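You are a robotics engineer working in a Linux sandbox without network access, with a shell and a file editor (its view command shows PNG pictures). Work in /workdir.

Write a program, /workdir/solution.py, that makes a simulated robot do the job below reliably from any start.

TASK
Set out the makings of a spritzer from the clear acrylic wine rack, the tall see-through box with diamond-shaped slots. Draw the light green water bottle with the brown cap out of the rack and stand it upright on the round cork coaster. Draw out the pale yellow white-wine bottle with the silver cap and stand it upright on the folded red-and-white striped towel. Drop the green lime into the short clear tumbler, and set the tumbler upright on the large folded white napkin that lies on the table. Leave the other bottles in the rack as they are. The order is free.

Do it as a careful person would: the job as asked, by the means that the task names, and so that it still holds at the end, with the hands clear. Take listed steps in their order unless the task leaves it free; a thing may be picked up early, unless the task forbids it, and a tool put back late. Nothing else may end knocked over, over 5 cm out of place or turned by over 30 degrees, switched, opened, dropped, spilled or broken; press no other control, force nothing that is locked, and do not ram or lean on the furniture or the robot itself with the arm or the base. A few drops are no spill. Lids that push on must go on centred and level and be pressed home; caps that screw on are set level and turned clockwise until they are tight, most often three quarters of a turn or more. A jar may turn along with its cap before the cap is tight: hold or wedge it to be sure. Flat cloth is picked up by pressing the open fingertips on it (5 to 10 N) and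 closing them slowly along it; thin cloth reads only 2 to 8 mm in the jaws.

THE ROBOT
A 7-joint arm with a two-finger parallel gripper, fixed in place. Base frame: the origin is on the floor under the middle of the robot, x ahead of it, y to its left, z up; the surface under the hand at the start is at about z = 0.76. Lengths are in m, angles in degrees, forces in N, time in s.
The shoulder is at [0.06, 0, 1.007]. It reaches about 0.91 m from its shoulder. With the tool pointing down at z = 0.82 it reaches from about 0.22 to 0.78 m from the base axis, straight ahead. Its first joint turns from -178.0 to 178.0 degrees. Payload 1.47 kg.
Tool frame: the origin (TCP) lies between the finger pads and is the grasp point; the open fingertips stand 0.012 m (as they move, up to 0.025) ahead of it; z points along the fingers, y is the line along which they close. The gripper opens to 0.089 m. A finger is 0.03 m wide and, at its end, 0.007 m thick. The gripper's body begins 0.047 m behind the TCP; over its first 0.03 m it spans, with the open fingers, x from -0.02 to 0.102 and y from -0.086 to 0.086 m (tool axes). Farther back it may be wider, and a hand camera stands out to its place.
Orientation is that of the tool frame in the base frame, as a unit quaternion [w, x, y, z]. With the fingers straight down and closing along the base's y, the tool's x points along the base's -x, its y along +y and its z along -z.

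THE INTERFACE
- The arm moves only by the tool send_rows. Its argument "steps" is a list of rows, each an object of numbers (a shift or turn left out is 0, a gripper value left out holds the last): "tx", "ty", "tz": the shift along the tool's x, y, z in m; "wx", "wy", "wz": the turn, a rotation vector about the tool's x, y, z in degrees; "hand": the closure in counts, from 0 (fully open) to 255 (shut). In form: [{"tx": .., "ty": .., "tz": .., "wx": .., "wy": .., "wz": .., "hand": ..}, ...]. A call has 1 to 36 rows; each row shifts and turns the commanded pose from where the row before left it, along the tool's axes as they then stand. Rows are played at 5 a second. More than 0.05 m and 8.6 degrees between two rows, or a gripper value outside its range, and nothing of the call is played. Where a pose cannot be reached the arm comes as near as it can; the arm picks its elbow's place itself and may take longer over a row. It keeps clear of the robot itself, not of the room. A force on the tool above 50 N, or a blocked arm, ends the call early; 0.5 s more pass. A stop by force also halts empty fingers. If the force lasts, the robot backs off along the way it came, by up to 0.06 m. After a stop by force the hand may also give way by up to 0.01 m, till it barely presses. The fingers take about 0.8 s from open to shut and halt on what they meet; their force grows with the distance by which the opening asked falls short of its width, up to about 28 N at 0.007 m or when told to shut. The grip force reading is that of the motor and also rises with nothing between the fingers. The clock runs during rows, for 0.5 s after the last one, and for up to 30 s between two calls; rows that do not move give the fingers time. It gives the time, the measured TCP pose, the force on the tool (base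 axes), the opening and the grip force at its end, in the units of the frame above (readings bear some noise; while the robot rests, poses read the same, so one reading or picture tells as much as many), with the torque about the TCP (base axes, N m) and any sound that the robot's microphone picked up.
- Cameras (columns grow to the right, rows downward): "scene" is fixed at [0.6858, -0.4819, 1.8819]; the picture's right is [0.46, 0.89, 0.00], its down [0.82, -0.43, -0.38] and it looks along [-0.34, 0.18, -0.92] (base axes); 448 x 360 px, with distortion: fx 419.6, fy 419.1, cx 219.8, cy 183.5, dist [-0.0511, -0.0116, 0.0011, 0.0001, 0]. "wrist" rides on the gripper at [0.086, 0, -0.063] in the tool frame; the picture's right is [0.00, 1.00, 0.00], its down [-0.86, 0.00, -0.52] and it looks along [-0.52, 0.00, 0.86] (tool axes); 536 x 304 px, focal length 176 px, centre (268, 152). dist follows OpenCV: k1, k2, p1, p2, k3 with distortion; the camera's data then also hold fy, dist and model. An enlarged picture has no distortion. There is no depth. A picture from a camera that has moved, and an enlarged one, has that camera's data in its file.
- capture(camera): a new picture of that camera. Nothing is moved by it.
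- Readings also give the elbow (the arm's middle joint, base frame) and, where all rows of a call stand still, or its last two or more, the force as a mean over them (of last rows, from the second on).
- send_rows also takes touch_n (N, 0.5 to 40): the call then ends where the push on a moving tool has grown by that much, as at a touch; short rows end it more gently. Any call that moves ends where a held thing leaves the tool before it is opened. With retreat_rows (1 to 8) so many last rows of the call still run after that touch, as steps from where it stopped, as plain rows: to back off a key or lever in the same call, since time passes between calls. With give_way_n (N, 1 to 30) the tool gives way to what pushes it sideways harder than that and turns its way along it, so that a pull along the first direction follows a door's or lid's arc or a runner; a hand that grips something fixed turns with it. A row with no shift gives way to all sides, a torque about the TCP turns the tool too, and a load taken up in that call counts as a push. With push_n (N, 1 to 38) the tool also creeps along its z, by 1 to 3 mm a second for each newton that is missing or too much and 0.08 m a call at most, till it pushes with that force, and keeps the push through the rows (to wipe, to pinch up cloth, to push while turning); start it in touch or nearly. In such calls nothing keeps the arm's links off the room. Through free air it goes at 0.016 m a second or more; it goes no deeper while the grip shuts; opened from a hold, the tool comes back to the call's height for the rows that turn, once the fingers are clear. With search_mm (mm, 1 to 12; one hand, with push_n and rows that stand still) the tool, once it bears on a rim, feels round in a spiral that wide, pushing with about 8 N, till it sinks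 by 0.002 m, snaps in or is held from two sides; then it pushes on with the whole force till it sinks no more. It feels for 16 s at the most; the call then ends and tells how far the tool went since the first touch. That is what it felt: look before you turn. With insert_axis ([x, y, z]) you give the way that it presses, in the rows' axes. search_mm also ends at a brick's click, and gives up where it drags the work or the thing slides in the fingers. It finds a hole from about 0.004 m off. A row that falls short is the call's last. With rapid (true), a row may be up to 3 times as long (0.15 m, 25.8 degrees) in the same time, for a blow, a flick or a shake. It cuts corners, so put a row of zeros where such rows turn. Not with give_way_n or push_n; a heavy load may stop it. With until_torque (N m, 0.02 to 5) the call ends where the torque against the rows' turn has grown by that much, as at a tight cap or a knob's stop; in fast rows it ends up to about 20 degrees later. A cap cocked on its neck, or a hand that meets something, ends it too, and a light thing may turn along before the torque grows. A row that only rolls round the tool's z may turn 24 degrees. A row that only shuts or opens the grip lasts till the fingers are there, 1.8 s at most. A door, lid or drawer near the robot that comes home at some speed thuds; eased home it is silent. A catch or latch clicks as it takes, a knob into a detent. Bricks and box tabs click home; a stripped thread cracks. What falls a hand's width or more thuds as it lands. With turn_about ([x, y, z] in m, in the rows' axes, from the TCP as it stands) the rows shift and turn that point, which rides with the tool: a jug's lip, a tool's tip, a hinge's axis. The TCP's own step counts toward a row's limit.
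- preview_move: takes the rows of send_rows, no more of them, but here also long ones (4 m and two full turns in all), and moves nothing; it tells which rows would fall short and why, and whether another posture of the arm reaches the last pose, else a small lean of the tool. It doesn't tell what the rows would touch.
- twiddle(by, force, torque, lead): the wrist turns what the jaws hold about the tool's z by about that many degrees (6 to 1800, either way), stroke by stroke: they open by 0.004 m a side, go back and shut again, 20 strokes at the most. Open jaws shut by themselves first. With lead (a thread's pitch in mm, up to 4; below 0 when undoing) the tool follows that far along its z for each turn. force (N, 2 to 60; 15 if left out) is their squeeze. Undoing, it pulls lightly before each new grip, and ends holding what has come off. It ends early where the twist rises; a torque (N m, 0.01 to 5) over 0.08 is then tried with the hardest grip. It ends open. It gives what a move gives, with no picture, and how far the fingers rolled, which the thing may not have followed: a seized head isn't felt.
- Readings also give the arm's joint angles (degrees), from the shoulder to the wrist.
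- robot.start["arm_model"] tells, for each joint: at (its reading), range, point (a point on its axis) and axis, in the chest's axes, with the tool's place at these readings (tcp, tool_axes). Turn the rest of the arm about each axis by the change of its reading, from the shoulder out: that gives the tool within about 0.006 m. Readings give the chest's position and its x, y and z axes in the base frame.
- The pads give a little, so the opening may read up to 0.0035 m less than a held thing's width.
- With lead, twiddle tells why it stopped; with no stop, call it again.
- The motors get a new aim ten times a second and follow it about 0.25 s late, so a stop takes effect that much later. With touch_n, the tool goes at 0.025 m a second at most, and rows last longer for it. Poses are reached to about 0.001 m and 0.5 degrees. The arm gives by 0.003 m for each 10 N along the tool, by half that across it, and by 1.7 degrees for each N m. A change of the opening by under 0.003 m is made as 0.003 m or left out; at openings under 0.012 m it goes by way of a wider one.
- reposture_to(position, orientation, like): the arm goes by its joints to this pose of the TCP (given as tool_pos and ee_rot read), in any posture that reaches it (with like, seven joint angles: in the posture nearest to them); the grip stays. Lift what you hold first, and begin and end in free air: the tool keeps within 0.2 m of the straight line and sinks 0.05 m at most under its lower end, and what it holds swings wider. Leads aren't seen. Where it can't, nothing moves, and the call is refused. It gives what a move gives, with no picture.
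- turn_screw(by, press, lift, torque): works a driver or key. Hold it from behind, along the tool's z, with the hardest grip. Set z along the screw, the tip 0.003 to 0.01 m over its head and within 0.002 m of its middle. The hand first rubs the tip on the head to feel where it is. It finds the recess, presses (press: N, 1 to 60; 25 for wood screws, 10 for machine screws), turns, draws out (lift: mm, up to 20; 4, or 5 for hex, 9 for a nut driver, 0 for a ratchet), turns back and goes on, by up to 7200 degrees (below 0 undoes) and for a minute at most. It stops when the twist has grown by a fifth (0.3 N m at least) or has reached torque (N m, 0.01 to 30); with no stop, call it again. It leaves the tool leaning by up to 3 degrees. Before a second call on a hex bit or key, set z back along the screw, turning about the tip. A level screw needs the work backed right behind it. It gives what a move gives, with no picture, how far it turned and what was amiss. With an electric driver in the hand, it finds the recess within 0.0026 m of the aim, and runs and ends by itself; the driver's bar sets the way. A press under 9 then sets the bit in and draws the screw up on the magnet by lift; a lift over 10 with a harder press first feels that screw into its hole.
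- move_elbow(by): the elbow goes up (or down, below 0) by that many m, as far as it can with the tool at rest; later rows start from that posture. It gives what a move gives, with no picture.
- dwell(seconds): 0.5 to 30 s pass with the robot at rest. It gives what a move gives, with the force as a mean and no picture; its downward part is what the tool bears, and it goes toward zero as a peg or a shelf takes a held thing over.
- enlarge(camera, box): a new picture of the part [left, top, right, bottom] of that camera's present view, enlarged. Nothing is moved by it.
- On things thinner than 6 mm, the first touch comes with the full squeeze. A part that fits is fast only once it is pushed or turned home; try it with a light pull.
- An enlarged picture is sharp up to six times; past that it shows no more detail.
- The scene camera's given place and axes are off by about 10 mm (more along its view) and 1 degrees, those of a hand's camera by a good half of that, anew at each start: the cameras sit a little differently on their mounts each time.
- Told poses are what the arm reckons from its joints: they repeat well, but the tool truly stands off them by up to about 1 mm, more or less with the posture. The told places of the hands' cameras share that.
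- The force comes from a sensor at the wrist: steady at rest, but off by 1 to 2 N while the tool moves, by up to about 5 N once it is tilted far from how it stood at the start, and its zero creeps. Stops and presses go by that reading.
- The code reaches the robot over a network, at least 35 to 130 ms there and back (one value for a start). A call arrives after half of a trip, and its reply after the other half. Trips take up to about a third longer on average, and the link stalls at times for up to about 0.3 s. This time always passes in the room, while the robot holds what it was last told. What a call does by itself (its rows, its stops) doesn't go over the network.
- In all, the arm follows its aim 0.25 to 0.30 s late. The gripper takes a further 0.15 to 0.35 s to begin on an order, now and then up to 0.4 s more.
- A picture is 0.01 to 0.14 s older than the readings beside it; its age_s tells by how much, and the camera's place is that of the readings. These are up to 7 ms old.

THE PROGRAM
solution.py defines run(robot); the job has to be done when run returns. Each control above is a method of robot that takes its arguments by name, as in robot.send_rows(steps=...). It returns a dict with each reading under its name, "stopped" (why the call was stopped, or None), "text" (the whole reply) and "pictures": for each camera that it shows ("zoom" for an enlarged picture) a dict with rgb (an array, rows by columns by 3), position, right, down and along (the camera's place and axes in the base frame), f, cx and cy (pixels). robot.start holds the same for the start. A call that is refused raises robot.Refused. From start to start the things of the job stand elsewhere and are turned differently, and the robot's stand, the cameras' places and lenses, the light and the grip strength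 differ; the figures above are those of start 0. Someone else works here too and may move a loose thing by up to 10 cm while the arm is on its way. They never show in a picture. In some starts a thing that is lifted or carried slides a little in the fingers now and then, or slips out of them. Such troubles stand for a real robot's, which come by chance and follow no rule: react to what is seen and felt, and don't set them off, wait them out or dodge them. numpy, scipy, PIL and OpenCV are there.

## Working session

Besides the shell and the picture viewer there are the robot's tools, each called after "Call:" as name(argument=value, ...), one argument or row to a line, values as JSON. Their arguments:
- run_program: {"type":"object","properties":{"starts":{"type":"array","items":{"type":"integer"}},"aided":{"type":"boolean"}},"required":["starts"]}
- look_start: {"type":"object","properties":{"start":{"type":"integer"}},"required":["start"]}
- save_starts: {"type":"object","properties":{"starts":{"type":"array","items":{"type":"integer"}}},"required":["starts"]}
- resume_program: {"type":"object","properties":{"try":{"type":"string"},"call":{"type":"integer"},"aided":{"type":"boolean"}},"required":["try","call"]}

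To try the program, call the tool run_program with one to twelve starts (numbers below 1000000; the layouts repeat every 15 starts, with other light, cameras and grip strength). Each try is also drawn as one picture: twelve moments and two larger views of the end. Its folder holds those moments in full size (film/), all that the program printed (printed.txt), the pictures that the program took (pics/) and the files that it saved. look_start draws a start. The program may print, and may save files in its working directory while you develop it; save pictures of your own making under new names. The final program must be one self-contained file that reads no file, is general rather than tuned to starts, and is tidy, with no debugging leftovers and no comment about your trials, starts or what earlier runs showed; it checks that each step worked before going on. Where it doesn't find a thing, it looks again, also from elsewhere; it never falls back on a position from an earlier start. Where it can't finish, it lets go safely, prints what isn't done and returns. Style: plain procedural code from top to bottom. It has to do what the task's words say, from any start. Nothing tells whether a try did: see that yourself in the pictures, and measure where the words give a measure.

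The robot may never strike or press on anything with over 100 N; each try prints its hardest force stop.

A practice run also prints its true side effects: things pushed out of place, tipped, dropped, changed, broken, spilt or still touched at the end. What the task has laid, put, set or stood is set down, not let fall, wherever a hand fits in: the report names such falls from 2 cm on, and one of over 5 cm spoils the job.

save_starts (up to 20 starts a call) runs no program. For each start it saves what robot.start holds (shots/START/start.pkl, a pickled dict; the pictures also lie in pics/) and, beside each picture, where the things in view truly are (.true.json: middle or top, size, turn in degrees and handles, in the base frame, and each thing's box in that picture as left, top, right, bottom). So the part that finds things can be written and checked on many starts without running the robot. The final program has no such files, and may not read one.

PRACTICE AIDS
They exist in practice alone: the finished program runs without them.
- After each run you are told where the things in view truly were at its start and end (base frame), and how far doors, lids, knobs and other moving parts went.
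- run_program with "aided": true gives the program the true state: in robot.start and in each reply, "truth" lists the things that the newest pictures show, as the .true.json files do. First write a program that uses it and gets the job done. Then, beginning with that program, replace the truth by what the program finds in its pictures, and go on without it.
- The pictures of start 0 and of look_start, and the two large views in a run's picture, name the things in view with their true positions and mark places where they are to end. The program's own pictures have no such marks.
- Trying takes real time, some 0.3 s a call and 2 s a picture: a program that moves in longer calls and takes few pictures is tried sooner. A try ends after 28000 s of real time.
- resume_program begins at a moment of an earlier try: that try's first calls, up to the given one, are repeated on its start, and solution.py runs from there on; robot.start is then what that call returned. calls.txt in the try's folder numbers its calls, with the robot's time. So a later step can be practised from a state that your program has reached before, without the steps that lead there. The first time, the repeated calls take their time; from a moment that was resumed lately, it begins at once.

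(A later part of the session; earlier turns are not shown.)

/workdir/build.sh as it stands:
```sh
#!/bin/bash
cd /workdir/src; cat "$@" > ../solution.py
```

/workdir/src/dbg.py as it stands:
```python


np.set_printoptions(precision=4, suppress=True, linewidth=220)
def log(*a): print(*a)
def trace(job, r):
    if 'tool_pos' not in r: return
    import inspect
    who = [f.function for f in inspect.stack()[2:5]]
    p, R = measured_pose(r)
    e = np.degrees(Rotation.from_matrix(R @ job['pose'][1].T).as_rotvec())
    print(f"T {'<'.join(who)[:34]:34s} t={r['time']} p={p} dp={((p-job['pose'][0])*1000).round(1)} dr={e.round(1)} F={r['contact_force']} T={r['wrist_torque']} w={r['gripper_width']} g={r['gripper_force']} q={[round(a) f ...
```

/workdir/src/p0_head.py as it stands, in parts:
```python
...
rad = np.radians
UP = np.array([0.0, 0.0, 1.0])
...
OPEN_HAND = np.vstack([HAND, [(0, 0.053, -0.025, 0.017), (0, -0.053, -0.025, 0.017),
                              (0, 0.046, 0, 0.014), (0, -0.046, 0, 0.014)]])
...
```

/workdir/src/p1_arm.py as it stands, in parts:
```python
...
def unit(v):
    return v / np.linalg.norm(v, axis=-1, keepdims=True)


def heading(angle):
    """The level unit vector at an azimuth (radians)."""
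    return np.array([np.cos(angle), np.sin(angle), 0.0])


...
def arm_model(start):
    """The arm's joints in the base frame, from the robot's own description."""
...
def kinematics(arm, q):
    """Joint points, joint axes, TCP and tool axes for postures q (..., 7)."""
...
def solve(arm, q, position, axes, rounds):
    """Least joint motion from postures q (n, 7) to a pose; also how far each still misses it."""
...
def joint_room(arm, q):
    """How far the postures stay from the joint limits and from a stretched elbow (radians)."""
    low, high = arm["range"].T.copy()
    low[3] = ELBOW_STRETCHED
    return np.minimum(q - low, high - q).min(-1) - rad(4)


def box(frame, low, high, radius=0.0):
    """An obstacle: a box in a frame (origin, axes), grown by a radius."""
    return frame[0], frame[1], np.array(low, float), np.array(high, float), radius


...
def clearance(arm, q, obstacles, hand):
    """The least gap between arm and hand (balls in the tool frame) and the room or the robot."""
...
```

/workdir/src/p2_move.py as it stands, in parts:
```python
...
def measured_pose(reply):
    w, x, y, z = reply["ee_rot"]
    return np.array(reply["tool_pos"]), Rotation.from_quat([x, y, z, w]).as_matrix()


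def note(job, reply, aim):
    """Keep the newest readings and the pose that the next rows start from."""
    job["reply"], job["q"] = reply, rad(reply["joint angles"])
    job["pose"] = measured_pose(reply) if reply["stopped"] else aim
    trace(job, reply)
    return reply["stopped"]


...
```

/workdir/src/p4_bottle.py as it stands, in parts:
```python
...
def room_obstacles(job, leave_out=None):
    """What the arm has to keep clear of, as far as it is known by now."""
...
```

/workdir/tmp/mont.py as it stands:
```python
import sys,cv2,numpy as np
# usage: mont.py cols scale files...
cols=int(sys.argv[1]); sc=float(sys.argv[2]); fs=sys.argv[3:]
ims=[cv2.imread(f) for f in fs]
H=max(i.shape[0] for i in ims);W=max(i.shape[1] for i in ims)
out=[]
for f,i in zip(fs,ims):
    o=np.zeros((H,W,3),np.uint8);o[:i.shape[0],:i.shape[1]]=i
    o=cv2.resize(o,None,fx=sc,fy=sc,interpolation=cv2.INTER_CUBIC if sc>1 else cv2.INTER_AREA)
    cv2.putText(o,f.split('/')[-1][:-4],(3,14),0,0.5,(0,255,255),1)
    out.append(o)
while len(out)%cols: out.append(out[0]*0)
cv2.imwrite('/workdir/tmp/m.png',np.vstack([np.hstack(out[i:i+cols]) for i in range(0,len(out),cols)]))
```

```bash
cd /workdir && head -24 runs/006_start0/printed.txt | cut -c1-12,38-300; python3 tmp/mont.py 3 1 $(ls runs/006_start0/pics/*.png | sed -n 3,8p)
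```

```text
T run<<modult=0.0 p=[ 0.056  -0.3658  1.1598] dp=[0. 0. 0.] dr=[0. 0. 0.] F=[0.0, 0.0, 0.0] T=[0.0, 0.0, 0.0] w=0.0887 g=0.1 q=[-90, -19, 0, 104, 0, 95, 90]  
plan 0.823108918  87.3463 -98.8159 111.106   32.1669  11.7214 141.5651] (np.float64(1.0), np.float64(1.0))
T travel<runt=2.4 p=[ 0.1092 -0.4229  0.9728] dp=[ 0.1  0.  -0.6] dr=[ 0.3 -0.1 -0. ] F=[-0.3, 0.1, -0.5] T=[-0.01, -0.06, -0.01] w=0.0887 g=0.1 q=[-58, -1, -31, 116, 10, 75, 102]  
T travel<runt=3.9 p=[ 0.1051 -0.4211  0.845 ] dp=[-0.2 -0.  -0.5] dr=[0.1 0.  0.1] F=[-0.5, -0.1, -0.1] T=[0.01, -0.06, -0.01] w=0.0887 g=0.0 q=[-21, 16, -66, 128, 20, 55, 114]  
T travel<runt=5.6 p=[ 0.2183 -0.5456  0.929 ] dp=[0.2 0.1 0.3] dr=[0.3 0.2 0.1] F=[-0.1, 0.3, 0.3] T=[-0.01, -0.03, 0.02] w=0.0887 g=0.0 q=[8, 53, -82, 119, 27, 34, 127]  
T travel<runt=9.3 p=[ 0.58   -0.4029  1.1269] dp=[-0.6  0.1 -0.1] dr=[-0.1  0.1  0.1] F=[0.0, -0.3, 0.2] T=[0.03, -0.01, 0.0] w=0.0887 g=0.2 q=[-6, 44, -14, 77, 86, -65, 32]  
T run_path<mt=11.2 p=[ 0.6236 -0.4468  1.1269] dp=[-20.6  19.8  -0.1] dr=[-0.1  0.1  0.1] F=[-0.2, 0.0, -0.2] T=[-0.02, -0.01, 0.04] w=0.0887 g=0.0 q=[-16, 67, -8, 29, 94, -64, 6]  
T set_jaws<rt=13.1 p=[ 0.6236 -0.4468  1.1274] dp=[-20.6  19.8   0.4] dr=[-0.2  0.2 -0. ] F=[-0.8, 0.7, 1.0] T=[-0.03, 0.02, 0.01] w=0.0307 g=28.5 q=[-16, 67, -8, 29, 94, -64, 6]  
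T run_path<rt=15.3 p=[ 0.5951 -0.4177  1.1481] dp=[-20.   19.8  -0.7] dr=[ 0.4 -0.   0.1] F=[0.9, -0.5, -5.2] T=[0.09, 0.12, 0.0] w=0.0307 g=28.0 q=[-13, 47, -6, 61, 90, -65, 16]  
T run_path<rt=17.8 p=[ 0.5513 -0.3752  1.1872] dp=[-20.2  18.7   0. ] dr=[ 0.3 -0.   0.3] F=[1.5, -1.5, -5.2] T=[0.05, 0.07, -0.02] w=0.0307 g=27.7 q=[-11, 32, -3, 74, 96, -68, 6]  
T run_path<rt=20.0 p=[ 0.5347 -0.3583  1.2266] dp=[-20.3  19.1  -1. ] dr=[ 0.3 -0.2  0.3] F=[1.6, -1.7, -5.9] T=[0.09, 0.08, 0.0] w=0.0307 g=28.3 q=[-13, 31, 1, 61, 106, -73, -16]  
T run_path<rt=21.7 p=[ 0.533  -0.3548  1.2516] dp=[-21.7  22.2  -7. ] dr=[-1.  -1.2  0.6] F=[-0.5, 1.4, -3.7] T=[0.22, 0.04, 0.16] w=0.0307 g=27.8 q=[-20, 44, 21, 29, 99, -84, -38]  
T run_path<rt=23.4 p=[ 0.5323 -0.356   1.2523] dp=[-27.5  26.2 -32.4] dr=[-5.8 -5.9  0.6] F=[0.8, -0.5, -5.7] T=[0.28, 0.13, 0.23] w=0.0307 g=28.5 q=[-20, 44, 22, 27, 98, -85, -40]  
   TRUE [([0[1.087, 1.291]), ([0.232, -0.589, 0.768], 0, [0.76, 0.777])]
T run_path<rt=24.4 p=[ 0.5324 -0.3559  1.2524] dp=[-35.6  34.5 -54.5] dr=[-10.8 -11.    0.6] F=[0.8, 0.2, -5.4] T=[0.29, 0.17, 0.09] w=0.0307 g=28.1 q=[-20, 45, 22, 27, 98, -85, -40]  
   TRUE [([0[1.087, 1.291]), ([0.232, -0.589, 0.768], 0, [0.76, 0.777])]
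T run_path<rt=26.9 p=[ 0.4994 -0.3247  1.2362] dp=[0. 0. 0.] dr=[0. 0. 0.] F=[-0.2, -0.3, 0.3] T=[0.06, -0.01, 0.03] w=0.0 g=20.6 q=[-22, 35, 20, 43, 108, -89, -42] stopped in row 8: the held thing left the tool; the commanded pose is now the measured one 
T run_path<mt=27.8 p=[ 0.5015 -0.3269  1.2385] dp=[-32.9  29.9 -62.8] dr=[-10.2 -10.4   0.8] F=[0.0, -0.1, -0.8] T=[-0.07, -0.01, 0.02] w=0.0 g=20.9 q=[-19, 42, 20, 28, 107, -92, -50]  
   TRUE [([0 [0.744, 0.851]), ([0.232, -0.589, 0.768], 0, [0.76, 0.777])]
T run_path<rt=31.0 p=[ 0.4713 -0.2975  1.2098] dp=[-29.5  25.7 -74.6] dr=[-10.9 -10.1   0.5] F=[0.0, 0.1, 0.2] T=[0.01, -0.01, 0.01] w=0.0 g=21.3 q=[-23, 32, 21, 48, 116, -95, -47]  
T run_path<rt=33.2 p=[ 0.4437 -0.271   1.171 ] dp=[-23.6  18.6 -85.3] dr=[-10.8 -10.5   0.8] F=[0.0, -0.1, 0.3] T=[0.06, -0.02, 0.0] w=0.0 g=20.8 q=[-20, 27, 12, 61, 129, -95, -50]  
T run_path<rt=35.5 p=[ 0.4185 -0.2459  1.1211] dp=[-15.2  10.2 -95.8] dr=[-10.8 -10.1   1. ] F=[0.2, 0.1, 0.2] T=[0.01, 0.0, -0.01] w=0.0 g=20.9 q=[-17, 24, 5, 72, 138, -95, -52]  
   TRUE [([0 [0.744, 0.851]), ([0.232, -0.589, 0.768], 0, [0.76, 0.777])]
T rest<run<<t=37.0 p=[ 0.4185 -0.246   1.1211] dp=[-15.2  10.1 -95.8] dr=[-10.8 -10.2   0.8] F=[0.3, 0.1, 0.4] T=[0.03, 0.01, -0.02] w=0.0 g=20.9 q=[-17, 24, 5, 72, 138, -95, -52]  
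```

View /workdir/tmp/m.png

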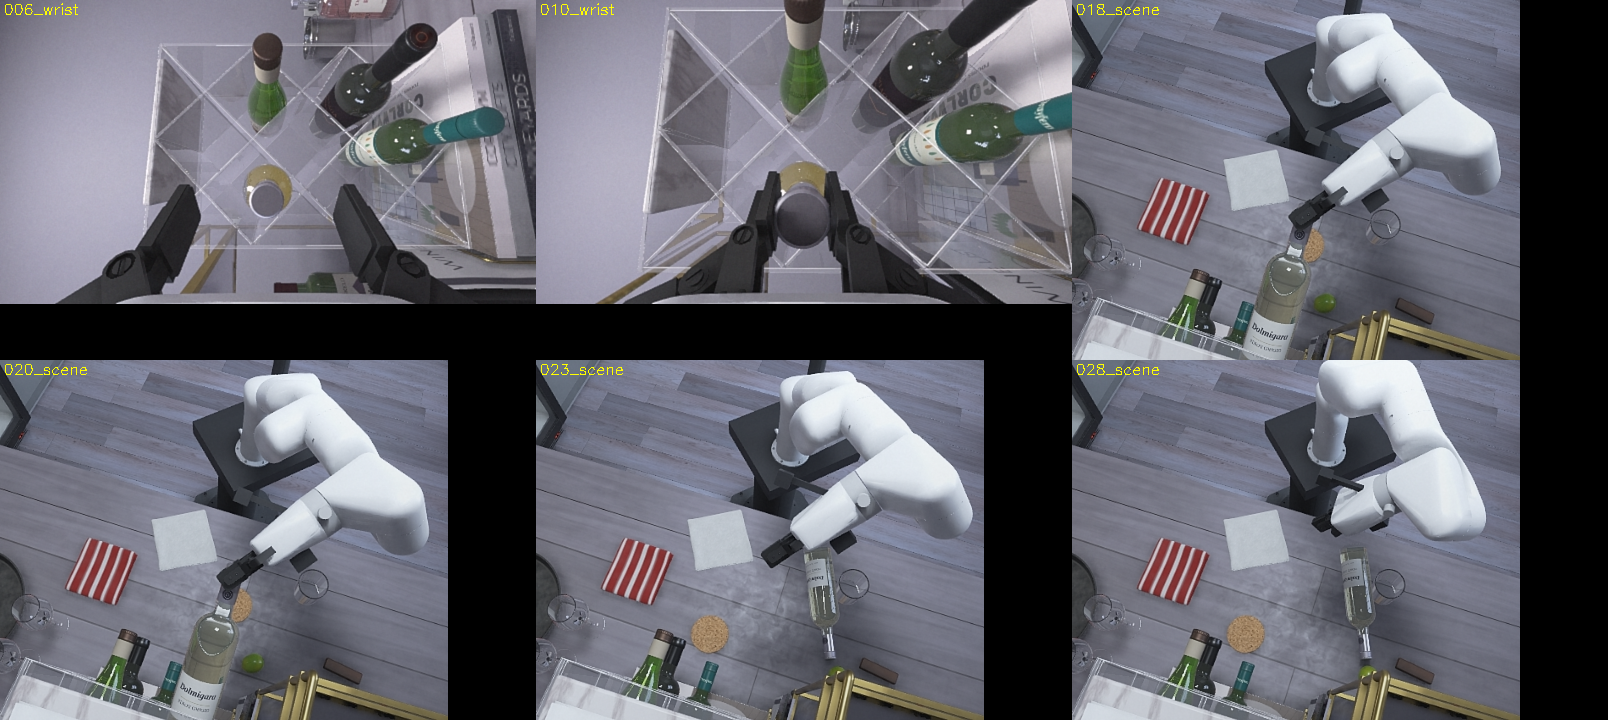

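```bash
cd /workdir && cat > src/t2.py <<'EOF'

def run(robot):
    st=robot.start
    job={'robot':robot,'arm':arm_model(st),'shapes':{}}
    note(job,st,measured_pose(st))
    def go(q):
        position, axes = kinematics(job['arm'], rad(q))[2:]
        x, y, z, w = Rotation.from_matrix(axes).as_quat()
        try:
            r=robot.reposture_to(position=position.tolist(), orientation=[w, x, y, z], like=list(map(float,q)))
            print('asked',q,'got',[round(a) for a in r['joint angles']],'t',r['time'],r['stopped'],position.round(2),r['elbow'],[k for k in r if k not in st])
            return r
        except robot.Refused as e: print('asked',q,'refused',e)
    go([-60,-20,0,110,0,90,110])
    go([-30,-20,-20,110,0,60,110])
    go([0,20,-60,120,20,20,120])
    go([20,50,-80,125,30,0,130])
    go([38,80,-99,125,32,12,141])
    go([38,87,-99,115,32,12,141])
    r=go([38,87,-99,111,32,12,141])
    for by in (0.05,-0.05,-0.1,-0.1,0.2):
        r=robot.move_elbow(by=by); print(by,r['joint angles'],r['elbow'],r['time'],[k for k in r if k not in st])
    go([38,87,-99,111,32,12,141])
    go([-60,-20,0,110,0,90,110])
    go([38,87,-99,111,32,12,141])
    go([-60,-20,0,110,0,90,-110])
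    go([120,20,-170,110,0,90,-110])
    go([-111,78,91,110,-35,-2,-134])
    r=robot.send_rows(steps=[{'tz':-0.03}]*3); print(r['text'])
    go([-20,40,0,40,0,0,0])
    r=robot.send_rows(steps=[{'tz':0.01}]*3); print(r['text'])
    print(robot.preview_move(steps=[{'tz':0.01}]*3)['text'])
EOF
sed -i 's/    go(\[-20,40,0,40,0,0,0\])/    go([40,40,0,30,0,0,0])/' src/t2.py
./build.sh p0_head.py p1_arm.py p2_move.py p4_bottle.py dbg.py t2.py
```

```text
(no output)
```

Call:
run_program(
  starts=[0],
  aided=true,
)

```text
start 0: the program ran to its end; ended at 53 s after 22 calls; force stops 0; side effects: none; picture: runs/007_start0/film.png
truly, at the start (base frame, m): mineral water bottle middle [0.613, -0.654, 1.128], turned 45.0 degrees; coaster middle [0.484, -0.302, 0.763], turned 50.0 degrees; lime middle [0.646, -0.335, 0.783], turned 84.0 degrees; tumbler middle [0.546, -0.106, 0.806], turned 64.0 degrees; folded napkin middle [0.248, -0.342, 0.763], turned 165.0 degrees; white wine bottle middle [0.722, -0.547, 1.128], turned 45.0 degrees; folded tea towel middle [0.232, -0.589, 0.768], turned -135.0 degrees
truly, at the end (base frame, m): mineral water bottle middle [0.613, -0.654, 1.128], turned 45.0 degrees; coaster middle [0.484, -0.302, 0.763], turned 50.0 degrees; lime middle [0.646, -0.335, 0.783], turned 84.0 degrees; tumbler middle [0.546, -0.106, 0.806], turned 64.0 degrees; folded napkin middle [0.248, -0.342, 0.763], turned 165.0 degrees; white wine bottle middle [0.733, -0.558, 1.128], turned 45.0 degrees; folded tea towel middle [0.232, -0.589, 0.768], turned -135.0 degrees
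2.7] [0.3127, 0.142, 1.0739] 11.9 []
-0.05 [38.0, 86.8, -99.0, 110.9, 31.6, 12.1, 141.4] [0.3221, 0.1392, 1.0322] 13.3 []
-0.1 [31.0, 109.1, -112.5, 106.1, 72.5, 29.9, 117.6] [0.3281, 0.1041, 0.93] 14.9 []
-0.1 [27.2, 116.0, -119.1, 105.5, 80.4, 36.9, 115.5] [0.3249, 0.0849, 0.901] 15.9 ['out of reach, approached as far as the arm can']
0.2 [40.2, 73.7, -97.6, 112.3, -13.2, 9.8, 175.0] [0.307, 0.1399, 1.0959] 18.2 []
asked [38, 87, -99, 111, 32, 12, 141] got [40, 75, -98, 112, -9, 10, 172] t 19.2 None [ 0.58 -0.4   1.13] [0.3081, 0.141, 1.0911] []
asked [-60, -20, 0, 110, 0, 90, 110] got [-59, -20, -1, 110, 0, 90, 110] t 23.0 None [ 0.24 -0.32  1.13] [0.0329, 0.0451, 1.3] []
asked [38, 87, -99, 111, 32, 12, 141] got [-164, -56, 124, 74, 119, -46, 24] t 26.7 None [ 0.58 -0.4   1.13] [0.3211, 0.0289, 1.147] []
asked [-60, -20, 0, 110, 0, 90, -110] got [-57, -20, -2, 110, -1, 90, -109] t 30.6 None [ 0.24 -0.32  1.13] [0.0309, 0.0418, 1.2999] []
asked [120, 20, -170, 110, 0, 90, -110] got [112, 21, -164, 110, 2, 90, -112] t 35.5 None [ 0.3  -0.28  1.13] [0.0522, 0.0581, 1.2991] []
asked [-111, 78, 91, 110, -35, -2, -134] got [-112, 73, 95, 112, 8, -4, -171] t 44.2 None [ 0.59 -0.43  1.11] [0.006, -0.2781, 1.099] []
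time: 45.6
tool_pos: [0.5034, -0.4285, 1.1166]
ee_rot: [0.507, 0.518, 0.498, 0.477]
contact_force: [0.2, -0.6, -0.6]
wrist_torque: [-0.01, -0.09, 0.08]
gripper_width: 0.0887
gripper_force: 0.0
joint angles: [-129.1, 76.9, 97.5, 125.1, -10.7, 0.6, -154.9]
elbow: [-0.0791, -0.253, 1.0801]
joints allow a turn about the tool's z of: [360.0, -60.0]
chest position: [0.0, -0.0001, 1.0073]
chest axes: [[1.0, -0.0001, 0.0], [0.0001, 1.0, 0.0], [0.0, 0.0, 1.0]]
asked [40, 40, 0, 30, 0, 0, 0] got [40, 40, 0, 31, 0, -1, 0] t 51.9 None [0.62 0.47 1.54] [0.234, 0.1459, 1.2001] []
time: 52.8
tool_pos: [0.6198, 0.4693, 1.5447]
ee_rot: [-0.281, 0.538, 0.195, 0.77]
contact_force: [0.0, 0.0, 0.1]
wrist_torque: [-0.02, 0.0, 0.0]
gripper_width: 0.0887
gripper_force: 0.1
joint angles: [39.9, 42.8, 0.2, 24.8, -0.1, 2.2, 0.1]
elbow: [0.2422, 0.1531, 1.1859]
out of reach, approached as far as the arm can: row 1 (row 1: the arm is stretched; short by 0.009 m and 0.0 degrees)
joints allow a turn about the tool's z of: [180.0, -180.0]
chest position: [0.0, -0.0001, 1.0073]
chest axes: [[1.0, 0.0, 0.0], [0.0, 1.0, 0.0], [0.0, 0.0, 1.0]]
would fall short: row 1, 2, 3 (row 1: the arm is stretched; short by 0.01 m and 0.0 degrees; no clear posture reaches the last pose from here)
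```

```bash
cd /workdir && head -20 runs/007_start0/printed.txt | cut -c1-220
```

```text
T run<<module><_run_code             t=0.0 p=[ 0.056  -0.3658  1.1598] dp=[0. 0. 0.] dr=[0. 0. 0.] F=[0.0, 0.0, 0.0] T=[0.0, 0.0, 0.0] w=0.0887 g=0.1 q=[-90, -19, 0, 104, 0, 95, 90]  
asked [-60, -20, 0, 110, 0, 90, 110] got [-60, -20, 0, 110, 0, 90, 110] t 1.4 None [ 0.24 -0.32  1.13] [0.033, 0.0452, 1.3] []
asked [-30, -20, -20, 110, 0, 60, 110] got [-31, -20, -19, 110, 0, 60, 110] t 2.9 None [ 0.36 -0.38  1.19] [0.006, 0.012, 1.2999] []
asked [0, 20, -60, 120, 20, 20, 120] got [1, 20, -61, 120, 21, 21, 120] t 4.5 None [ 0.36 -0.52  0.95] [0.186, -0.0439, 1.2731] []
asked [20, 50, -80, 125, 30, 0, 130] got [20, 50, -80, 125, 32, 0, 128] t 6.0 None [ 0.36 -0.54  1.  ] [0.2951, 0.031, 1.1869] []
asked [38, 80, -99, 125, 32, 12, 141] got [40, 69, -101, 126, -7, 9, 170] t 7.8 None [ 0.43 -0.46  1.12] [0.2989, 0.1351, 1.122] []
asked [38, 87, -99, 115, 32, 12, 141] got [40, 76, -98, 116, -6, 10, 169] t 8.9 None [ 0.54 -0.42  1.13] [0.31, 0.1418, 1.085] []
asked [38, 87, -99, 111, 32, 12, 141] got [38, 88, -99, 111, 34, 13, 140] t 10.5 None [ 0.58 -0.4   1.13] [0.3233, 0.1379, 1.028] []
0.05 [39.6, 78.2, -97.8, 112.6, 3.1, 9.5, 162.7] [0.3127, 0.142, 1.0739] 11.9 []
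-0.05 [38.0, 86.8, -99.0, 110.9, 31.6, 12.1, 141.4] [0.3221, 0.1392, 1.0322] 13.3 []
-0.1 [31.0, 109.1, -112.5, 106.1, 72.5, 29.9, 117.6] [0.3281, 0.1041, 0.93] 14.9 []
-0.1 [27.2, 116.0, -119.1, 105.5, 80.4, 36.9, 115.5] [0.3249, 0.0849, 0.901] 15.9 ['out of reach, approached as far as the arm can']
0.2 [40.2, 73.7, -97.6, 112.3, -13.2, 9.8, 175.0] [0.307, 0.1399, 1.0959] 18.2 []
asked [38, 87, -99, 111, 32, 12, 141] got [40, 75, -98, 112, -9, 10, 172] t 19.2 None [ 0.58 -0.4   1.13] [0.3081, 0.141, 1.0911] []
asked [-60, -20, 0, 110, 0, 90, 110] got [-59, -20, -1, 110, 0, 90, 110] t 23.0 None [ 0.24 -0.32  1.13] [0.0329, 0.0451, 1.3] []
asked [38, 87, -99, 111, 32, 12, 141] got [-164, -56, 124, 74, 119, -46, 24] t 26.7 None [ 0.58 -0.4   1.13] [0.3211, 0.0289, 1.147] []
asked [-60, -20, 0, 110, 0, 90, -110] got [-57, -20, -2, 110, -1, 90, -109] t 30.6 None [ 0.24 -0.32  1.13] [0.0309, 0.0418, 1.2999] []
asked [120, 20, -170, 110, 0, 90, -110] got [112, 21, -164, 110, 2, 90, -112] t 35.5 None [ 0.3  -0.28  1.13] [0.0522, 0.0581, 1.2991] []
asked [-111, 78, 91, 110, -35, -2, -134] got [-112, 73, 95, 112, 8, -4, -171] t 44.2 None [ 0.59 -0.43  1.11] [0.006, -0.2781, 1.099] []
time: 45.6
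```

```bash
cd /workdir && cat > src/t2.py <<'EOF'

def run(robot):
    import pickle
    st=robot.start
    job={'robot':robot,'arm':arm_model(st),'shapes':{}}
    note(job,st,measured_pose(st))
    arm=job['arm']
    into=heading(rad(-45))
    job['rack']=(into*0.72+np.cross(UP,into)*0.047+UP*1.128,np.column_stack([into,np.cross(UP,into),UP]))
    ob=room_obstacles(job)+[box((np.zeros(3),np.eye(3)),(-2,-2,0),(2,2,0.9))]
    rng=np.random.default_rng(1); q=job['q']; D=[]
    for k in range(120):
        size=rad([15,30,45][k%3])
        while True:
            g=q+rng.uniform(-1,1,7)*size
            if k%10==0: g=q+np.clip(rad([0,60,-80,115,30,0,100])-q,-size,size)+rng.normal(0,0.1,7)
            tr=q+np.linspace(0.3,1,5)[:,None]*(g-q)
            if joint_room(arm,g)>rad(8) and clearance(arm,tr,ob,OPEN_HAND).min()>0.0: break
            k+=1
        position, axes = kinematics(arm, g)[2:]
        x, y, z, w = Rotation.from_matrix(axes).as_quat()
        try:
            r=robot.reposture_to(position=position.tolist(), orientation=[w, x, y, z], like=np.degrees(g).tolist())
            n=rad(r['joint angles'])
        except robot.Refused as e: n=q
        pi=solve(arm,q[None],position,axes,15)[0][0]
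        D.append((q,g,n,pi))
        print(np.degrees(g).round(), 'step %3.0f got-like %3.0f got-pinv %3.0f pinv-like %3.0f'%tuple(np.degrees([np.abs(g-q).max(),np.abs(n-g).max(),np.abs(n-pi).max(),np.abs(pi-g).max()])),'REF' if n is q else '')
        q=n
    print('.'*1500)
EOF
./build.sh p0_head.py p1_arm.py p2_move.py p4_bottle.py dbg.py t2.py; sed -i "s/print('.'\*1500)/print(' '*1500)/" solution.py
```

```text
(no output)
```

Call:
run_program(
  starts=[0],
)

```text
start 0: the program ran to its end; ended at 205 s after 120 calls; force stops 0; side effects: none; picture: runs/008_start0/film.png
truly, at the start (base frame, m): mineral water bottle middle [0.613, -0.654, 1.128], turned 45.0 degrees; coaster middle [0.484, -0.302, 0.763], turned 50.0 degrees; lime middle [0.646, -0.335, 0.783], turned 84.0 degrees; tumbler middle [0.546, -0.106, 0.806], turned 64.0 degrees; folded napkin middle [0.248, -0.342, 0.763], turned 165.0 degrees; white wine bottle middle [0.722, -0.547, 1.128], turned 45.0 degrees; folded tea towel middle [0.232, -0.589, 0.768], turned -135.0 degrees
truly, at the end (base frame, m): mineral water bottle middle [0.613, -0.654, 1.128], turned 45.0 degrees; coaster middle [0.484, -0.302, 0.763], turned 50.0 degrees; lime middle [0.646, -0.335, 0.783], turned 84.0 degrees; tumbler middle [0.546, -0.106, 0.806], turned 64.0 degrees; folded napkin middle [0.248, -0.342, 0.763], turned 165.0 degrees; white wine bottle middle [0.722, -0.547, 1.128], turned 45.0 degrees; folded tea towel middle [0.232, -0.589, 0.768], turned -135.0 degrees
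inv-like   4 
[ 15. -13. -98. 136.  30. -62.  79.] step  30 got-like   2 got-pinv  27 pinv-like  27 
[ -8.  44. -77. 114.  30. -18. 102.] step  57 got-like   4 got-pinv  87 pinv-like  87 
[ -8.  34. -69.  99.  39. -28.  89.] step  15 got-like   4 got-pinv  16 pinv-like  12 
[-24.   6. -39.  82.  35. -44.  94.] step  28 got-like   0 got-pinv  24 pinv-like  24 
[-19.  31. -82.  55.  44. -37. 123.] step  44 got-like   5 got-pinv  36 pinv-like  41 
[-33.  25. -80.  54.  38. -31. 108.] step  13 got-like   2 got-pinv   2 pinv-like   4 
[ -59.   15. -107.   48.   43.  -56.  108.] step  26 got-like   4 got-pinv  72 pinv-like  74 
[ -36.   43. -126.   72.   32.  -16.  138.] step  41 got-like   5 got-pinv  41 pinv-like  46 
[ -40.   38. -125.   84.   26.  -15.  138.] step  14 got-like  13 got-pinv   3 pinv-like  10 
[ -27.   12. -116.   79.   28.   14.  101.] step  28 got-like   2 got-pinv  25 pinv-like  24 
[-10. -15. -75.  79.  25.  -9. 103.] step  40 got-like   4 got-pinv  58 pinv-like  61
```

```bash
cd /workdir && grep step runs/008_start0/printed.txt | awk '{n=NF; if ($n=="REF") print; else if ($(n-4)>4 || $n>14) print}' | cut -c1-220 | head -70
```

```text
[-72.  -2. -14. 115.  18.  75.  99.] step  19 got-like   1 got-pinv  14 pinv-like  16 
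[-75.  41. -37.  48.  15. 133. 153.] step  42 got-like   1 got-pinv  23 pinv-like  23 
[-28.  46. -83.  88.  17. 106. 115.] step  32 got-like   1 got-pinv  35 pinv-like  35 
[-31. -22. -49.  77. -34.  25. 124.] step  38 got-like   4 got-pinv 102 pinv-like 101 
[  0.  32. -88. 115.  30.   3. 117.] step  49 got-like   2 got-pinv 108 pinv-like 107 
[  0.  26. -99.  74.   8.  47. 120.] step  24 got-like   1 got-pinv  23 pinv-like  22 
[ 20.  -0. -71. 138.  33. -22.  75.] step   7 got-like   4 got-pinv  13 pinv-like  17 
[ 26. -21. -88. 133.  33.  -4.  82.] step  21 got-like   5 got-pinv  18 pinv-like  13 
[  32.   13. -115.   97.   28.  -36.   83.] step  36 got-like   1 got-pinv 126 pinv-like 126 
[ 25.  33. -99. 109.  30. -15. 111.] step  27 got-like   5 got-pinv  14 pinv-like  18 
[  28.   58. -127.   88.   48.  -22.   93.] step  30 got-like  64 got-pinv  70 pinv-like   7 
[ 78.  -2. -59. 113.  74. -34.  50.] step  42 got-like  13 got-pinv  50 pinv-like  37 
[ 75.  -8. -43. 123.  85. -21.  64.] step  12 got-like   5 got-pinv   1 pinv-like   5 
[ 35.   1. -79. 124.  77. -20.  10.] step  13 got-like   1 got-pinv  20 pinv-like  19 
[ 22. -14. -62. 116.  51. -28.   1.] step  25 got-like   3 got-pinv  23 pinv-like  22 
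[ 39. -29. -43. 119.  85.  -6.  -6.] step  35 got-like   2 got-pinv  22 pinv-like  24 
[  9.   8. -70. 104.  49.  -3.  16.] step  38 got-like   0 got-pinv  74 pinv-like  74 
[ -9.  20. -83.  78.  19. -42. -22.] step  39 got-like   1 got-pinv  22 pinv-like  20 
[-24. -10. -74. 101.   2. -41.   3.] step  26 got-like   1 got-pinv  26 pinv-like  26 
[-28.   6. -78. 135. -18. -56.  19.] step  28 got-like   2 got-pinv  27 pinv-like  26 
[  12.  -20. -106.  121.  -55.  -42.    5.] step  41 got-like   2 got-pinv  56 pinv-like  58 
[-16. -32. -92. 155. -46. -68. -13.] step  30 got-like 181 got-pinv 181 pinv-like  17 
[-44.  11. -63. 110.  93.  12. -94.] step  61 got-like   1 got-pinv  58 pinv-like  59 
[ -87.  -31.  -11.  130.   95.   54. -133.] step  41 got-like   3 got-pinv  26 pinv-like  30 
[ -45.   -0.  -29.  121.  109.   57. -107.] step  27 got-like   4 got-pinv  12 pinv-like  17 
[-94.  27. -24.  87.  81.  88. -55.] step  14 got-like   0 got-pinv  15 pinv-like  15 
[-104.   16.   -6.   76.   96.   80.  -67.] step  18 got-like   2 got-pinv  13 pinv-like  15 
[-92.   6. -54. 113. 119.  56. -40.] step  20 got-like   1 got-pinv  17 pinv-like  16 
[-94. -18. -52. 121. 124.  30. -33.] step  26 got-like  26 got-pinv  27 pinv-like   4 REF
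[-130.  -26.  -12.  150.   87.   99.  -61.] step  43 got-like   5 got-pinv  36 pinv-like  41 
[-119.  -15.   -3.  118.   36.  129.  -14.] step  42 got-like   4 got-pinv  21 pinv-like  25 
[-85. -56.   3. 129.  46. 138. -24.] step  29 got-like  29 got-pinv  30 pinv-like   7 REF
[-66.  14.   4.  83.  53. 160.  44.] step  42 got-like   1 got-pinv  29 pinv-like  30 
[-83.  35.   4.  59.  15. 151.   8.] step  26 got-like   2 got-pinv  17 pinv-like  19 
[-29. -23. -56.  74.  43. 146.  34.] step  40 got-like   1 got-pinv  27 pinv-like  25 
[ -9.   2. -31.  65.  52. 150.  66.] step  30 got-like   5 got-pinv  25 pinv-like  29 
[-46.  -2.   4.  61.  61. 114.  47.] step  36 got-like  32 got-pinv  11 pinv-like  43 
[ -0.   3. -31.  61.  68. 122.  57.] step  14 got-like   9 got-pinv   1 pinv-like   9 
[  5.  32. -71. 103.  32.  57.  95.] step  57 got-like   1 got-pinv  89 pinv-like  90 
[ -4.  38. -99. 108.  54.  45.  68.] step  21 got-like   2 got-pinv  40 pinv-like  41 
[   5.   59. -110.  114.   33.   29.   99.] step  55 got-like   1 got-pinv  46 pinv-like  46 
[  70.   53. -146.   83.   18.  -27.  133.] step  26 got-like   6 got-pinv  12 pinv-like  17 
[  93.   55. -102.  114.  -10.  -63.  159.] step  43 got-like   7 got-pinv   9 pinv-like  16 
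[  97.   64. -100.  105.  -25.  -54.  140.] step  14 got-like  11 got-pinv  12 pinv-like   1 
[ 35.  53. -82. 119.  41. -31. 102.] step  49 got-like   3 got-pinv  12 pinv-like  15 
[   1.    5. -125.  105.    8.  -67.  114.] step  22 got-like   1 got-pinv  20 pinv-like  20 
[  8. -27. -88. 122.  23. -28. 141.] step  42 got-like   1 got-pinv  96 pinv-like  96 
[ 28. -18. -97. 120.  51. -43. 121.] step  33 got-like   3 got-pinv  46 pinv-like  43 
[ 15. -13. -98. 136.  30. -62.  79.] step  30 got-like   2 got-pinv  27 pinv-like  27 
[ -8.  44. -77. 114.  30. -18. 102.] step  57 got-like   4 got-pinv  87 pinv-like  87 
[-24.   6. -39.  82.  35. -44.  94.] step  28 got-like   0 got-pinv  24 pinv-like  24 
[-19.  31. -82.  55.  44. -37. 123.] step  44 got-like   5 got-pinv  36 pinv-like  41 
[ -59.   15. -107.   48.   43.  -56.  108.] step  26 got-like   4 got-pinv  72 pinv-like  74 
[ -36.   43. -126.   72.   32.  -16.  138.] step  41 got-like   5 got-pinv  41 pinv-like  46 
[ -40.   38. -125.   84.   26.  -15.  138.] step  14 got-like  13 got-pinv   3 pinv-like  10 
[ -27.   12. -116.   79.   28.   14.  101.] step  28 got-like   2 got-pinv  25 pinv-like  24 
[-10. -15. -75.  79.  25.  -9. 103.] step  40 got-like   4 got-pinv  58 pinv-like  61 
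```

```bash
cd /workdir && cat > tmp/wild.py <<'EOF'
import sys
sys.argv=sys.argv[:1]
exec(open('/workdir/tmp/offplan.py').read())
import re
np.set_printoptions(precision=2,linewidth=250)
arm=arm_model(pickle.load(open('/workdir/shots/0/start.pkl','rb')))
L=[l for l in open('runs/008_start0/printed.txt') if 'step' in l]
Q=[rad(np.array(re.search(r'\[(.*)\]',l).group(1).split(),float)) for l in L]
def show(a,b,l):
    tr=a+np.linspace(0,1,21)[:,None]*(b-a)
    P,A,t,R=kinematics(arm,tr)
    d=unit(t[-1]-t[0]); dev=np.linalg.norm(np.cross(t-t[0],d),axis=1).max()
    print(np.degrees(b).round(),l,'tcp',t[-1],'z',R[-1,:,2],'elbow',P[-1,3],'wrist',P[-1,4],'dev %.2f sink %.3f'%(dev,min(t[0,2],t[-1,2])-t[:,2].min()),'clear %.3f'%clearance(arm,tr,[],OPEN_HAND).min())
for i,l in enumerate(L):
    g=float(re.search(r'got-like +(\d+)',l).group(1))
    if g>8 and i: show(Q[i-1],Q[i],g)
show(rad([8,53,-82,119,27,34,127]),rad([38,87,-99,111,32,12,141]),'run6')
show(rad([-60,-20,0,110,0,90,110]),rad([38,87,-99,111,32,12,141]),'far')
show(rad([112,21,-164,110,2,90,-112]),rad([-111,78,91,110,-35,-2,-134]),'far2')
for q in ([38,87,-99,111,32,12,141],[-111,78,91,110,-35,-2,-134],[-46,-2,4,61,61,114,47],[-40,38,-125,84,26,-15,138],[20,50,-80,125,30,0,130],[-60,-20,0,110,0,90,110],[97,64,-100,105,-25,-54,140]):
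    P,A,t,R=kinematics(arm,rad(q)); J=np.concatenate([np.cross(A,t-P),0.3*A],1).T
    u,s,vt=np.linalg.svd(J); print(q,'smin %.3f'%s[-1],vt[-1])
EOF
python3 tmp/wild.py
```

```text
[  28.   58. -127.   88.   48.  -22.   93.] 64.0 tcp [ 0.41 -0.26  1.65] z [ 0.11 -0.58  0.81] elbow [0.28 0.07 1.19] wrist [ 0.38 -0.18  1.41] dev 0.06 sink 0.000 clear 0.105
[ 78.  -2. -59. 113.  74. -34.  50.] 13.0 tcp [ 0.66 -0.01  1.23] z [ 0.95 -0.23 -0.18] elbow [0.11 0.01 1.3 ] wrist [0.43 0.12 1.24] dev 0.21 sink 0.000 clear 0.105
[-16. -32. -92. 155. -46. -68. -13.] 181.0 tcp [ 0.04 -0.46  1.16] z [ 0.35 -0.89  0.28] elbow [-0.11 -0.01  1.25] wrist [-0.03 -0.25  1.02] dev 0.02 sink 0.005 clear 0.053
[-94. -18. -52. 121. 124.  30. -33.] 26.0 tcp [-0.42 -0.34  1.21] z [-0.5  -0.86  0.07] elbow [0.02 0.06 1.3 ] wrist [-0.26 -0.15  1.25] dev 0.01 sink 0.000 clear 0.104
[-85. -56.   3. 129.  46. 138. -24.] 29.0 tcp [0.23 0.01 1.2 ] z [ 0.38  0.62 -0.68] elbow [0.04 0.21 1.21] wrist [ 0.09 -0.09  1.39] dev 0.02 sink 0.000 clear 0.052
[-46.  -2.   4.  61.  61. 114.  47.] 32.0 tcp [ 0.46 -0.06  1.42] z [ 0.44  0.67 -0.59] elbow [ 0.09 -0.03  1.3 ] wrist [ 0.28 -0.2   1.54] dev 0.01 sink 0.000 clear 0.096
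[ -0.   3. -31.  61.  68. 122.  57.] 9.0 tcp [0.46 0.04 1.4 ] z [ 0.11  0.83 -0.54] elbow [ 0.12 -0.03  1.3 ] wrist [ 0.36 -0.16  1.52] dev 0.00 sink 0.000 clear 0.105
[  97.   64. -100.  105.  -25.  -54.  140.] 11.0 tcp [0.55 0.49 1.21] z [0.73 0.68 0.06] elbow [0.08 0.26 1.14] wrist [0.43 0.27 1.19] dev 0.01 sink 0.000 clear 0.105
[ -40.   38. -125.   84.   26.  -15.  138.] 13.0 tcp [-0.2  -0.37  1.68] z [-0.67 -0.35  0.65] elbow [ 0.15 -0.13  1.26] wrist [-0.08 -0.29  1.46] dev 0.01 sink 0.000 clear 0.105
[ 38.  87. -99. 111.  32.  12. 141.] run6 tcp [ 0.58 -0.4   1.13] z [ 0.12 -0.99 -0.  ] elbow [0.32 0.14 1.03] wrist [ 0.49 -0.16  1.08] dev 0.06 sink 0.000 clear 0.105
[ 38.  87. -99. 111.  32.  12. 141.] far tcp [ 0.58 -0.4   1.13] z [ 0.12 -0.99 -0.  ] elbow [0.32 0.14 1.03] wrist [ 0.49 -0.16  1.08] dev 0.34 sink 0.308 clear 0.073
[-111.   78.   91.  110.  -35.   -2. -134.] far2 tcp [ 0.59 -0.43  1.11] z [ 1.   -0.05 -0.03] elbow [ 0.01 -0.29  1.07] wrist [ 0.35 -0.37  1.07] dev 0.61 sink 0.580 clear -0.205
[38, 87, -99, 111, 32, 12, 141] smin 0.107 [ 0.06 -0.27  0.08  0.08 -0.77 -0.14  0.55]
[-111, 78, 91, 110, -35, -2, -134] smin 0.092 [ 0.02  0.13 -0.02 -0.1  -0.76  0.08  0.63]
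[-46, -2, 4, 61, 61, 114, 47] smin 0.072 [ 0.73  0.   -0.69  0.   -0.04 -0.02  0.01]
[-40, 38, -125, 84, 26, -15, 138] smin 0.077 [-0.02  0.05 -0.17  0.1  -0.65  0.01  0.74]
[20, 50, -80, 125, 30, 0, 130] smin 0.102 [-0.01 -0.14 -0.05  0.08 -0.76 -0.07  0.62]
[-60, -20, 0, 110, 0, 90, 110] smin 0.129 [ 0.76 -0.   -0.59  0.   -0.2   0.    0.2 ]
[97, 64, -100, 105, -25, -54, 140] smin 0.106 [-0.12  0.51 -0.43 -0.08 -0.04 -0.19  0.7 ]
```

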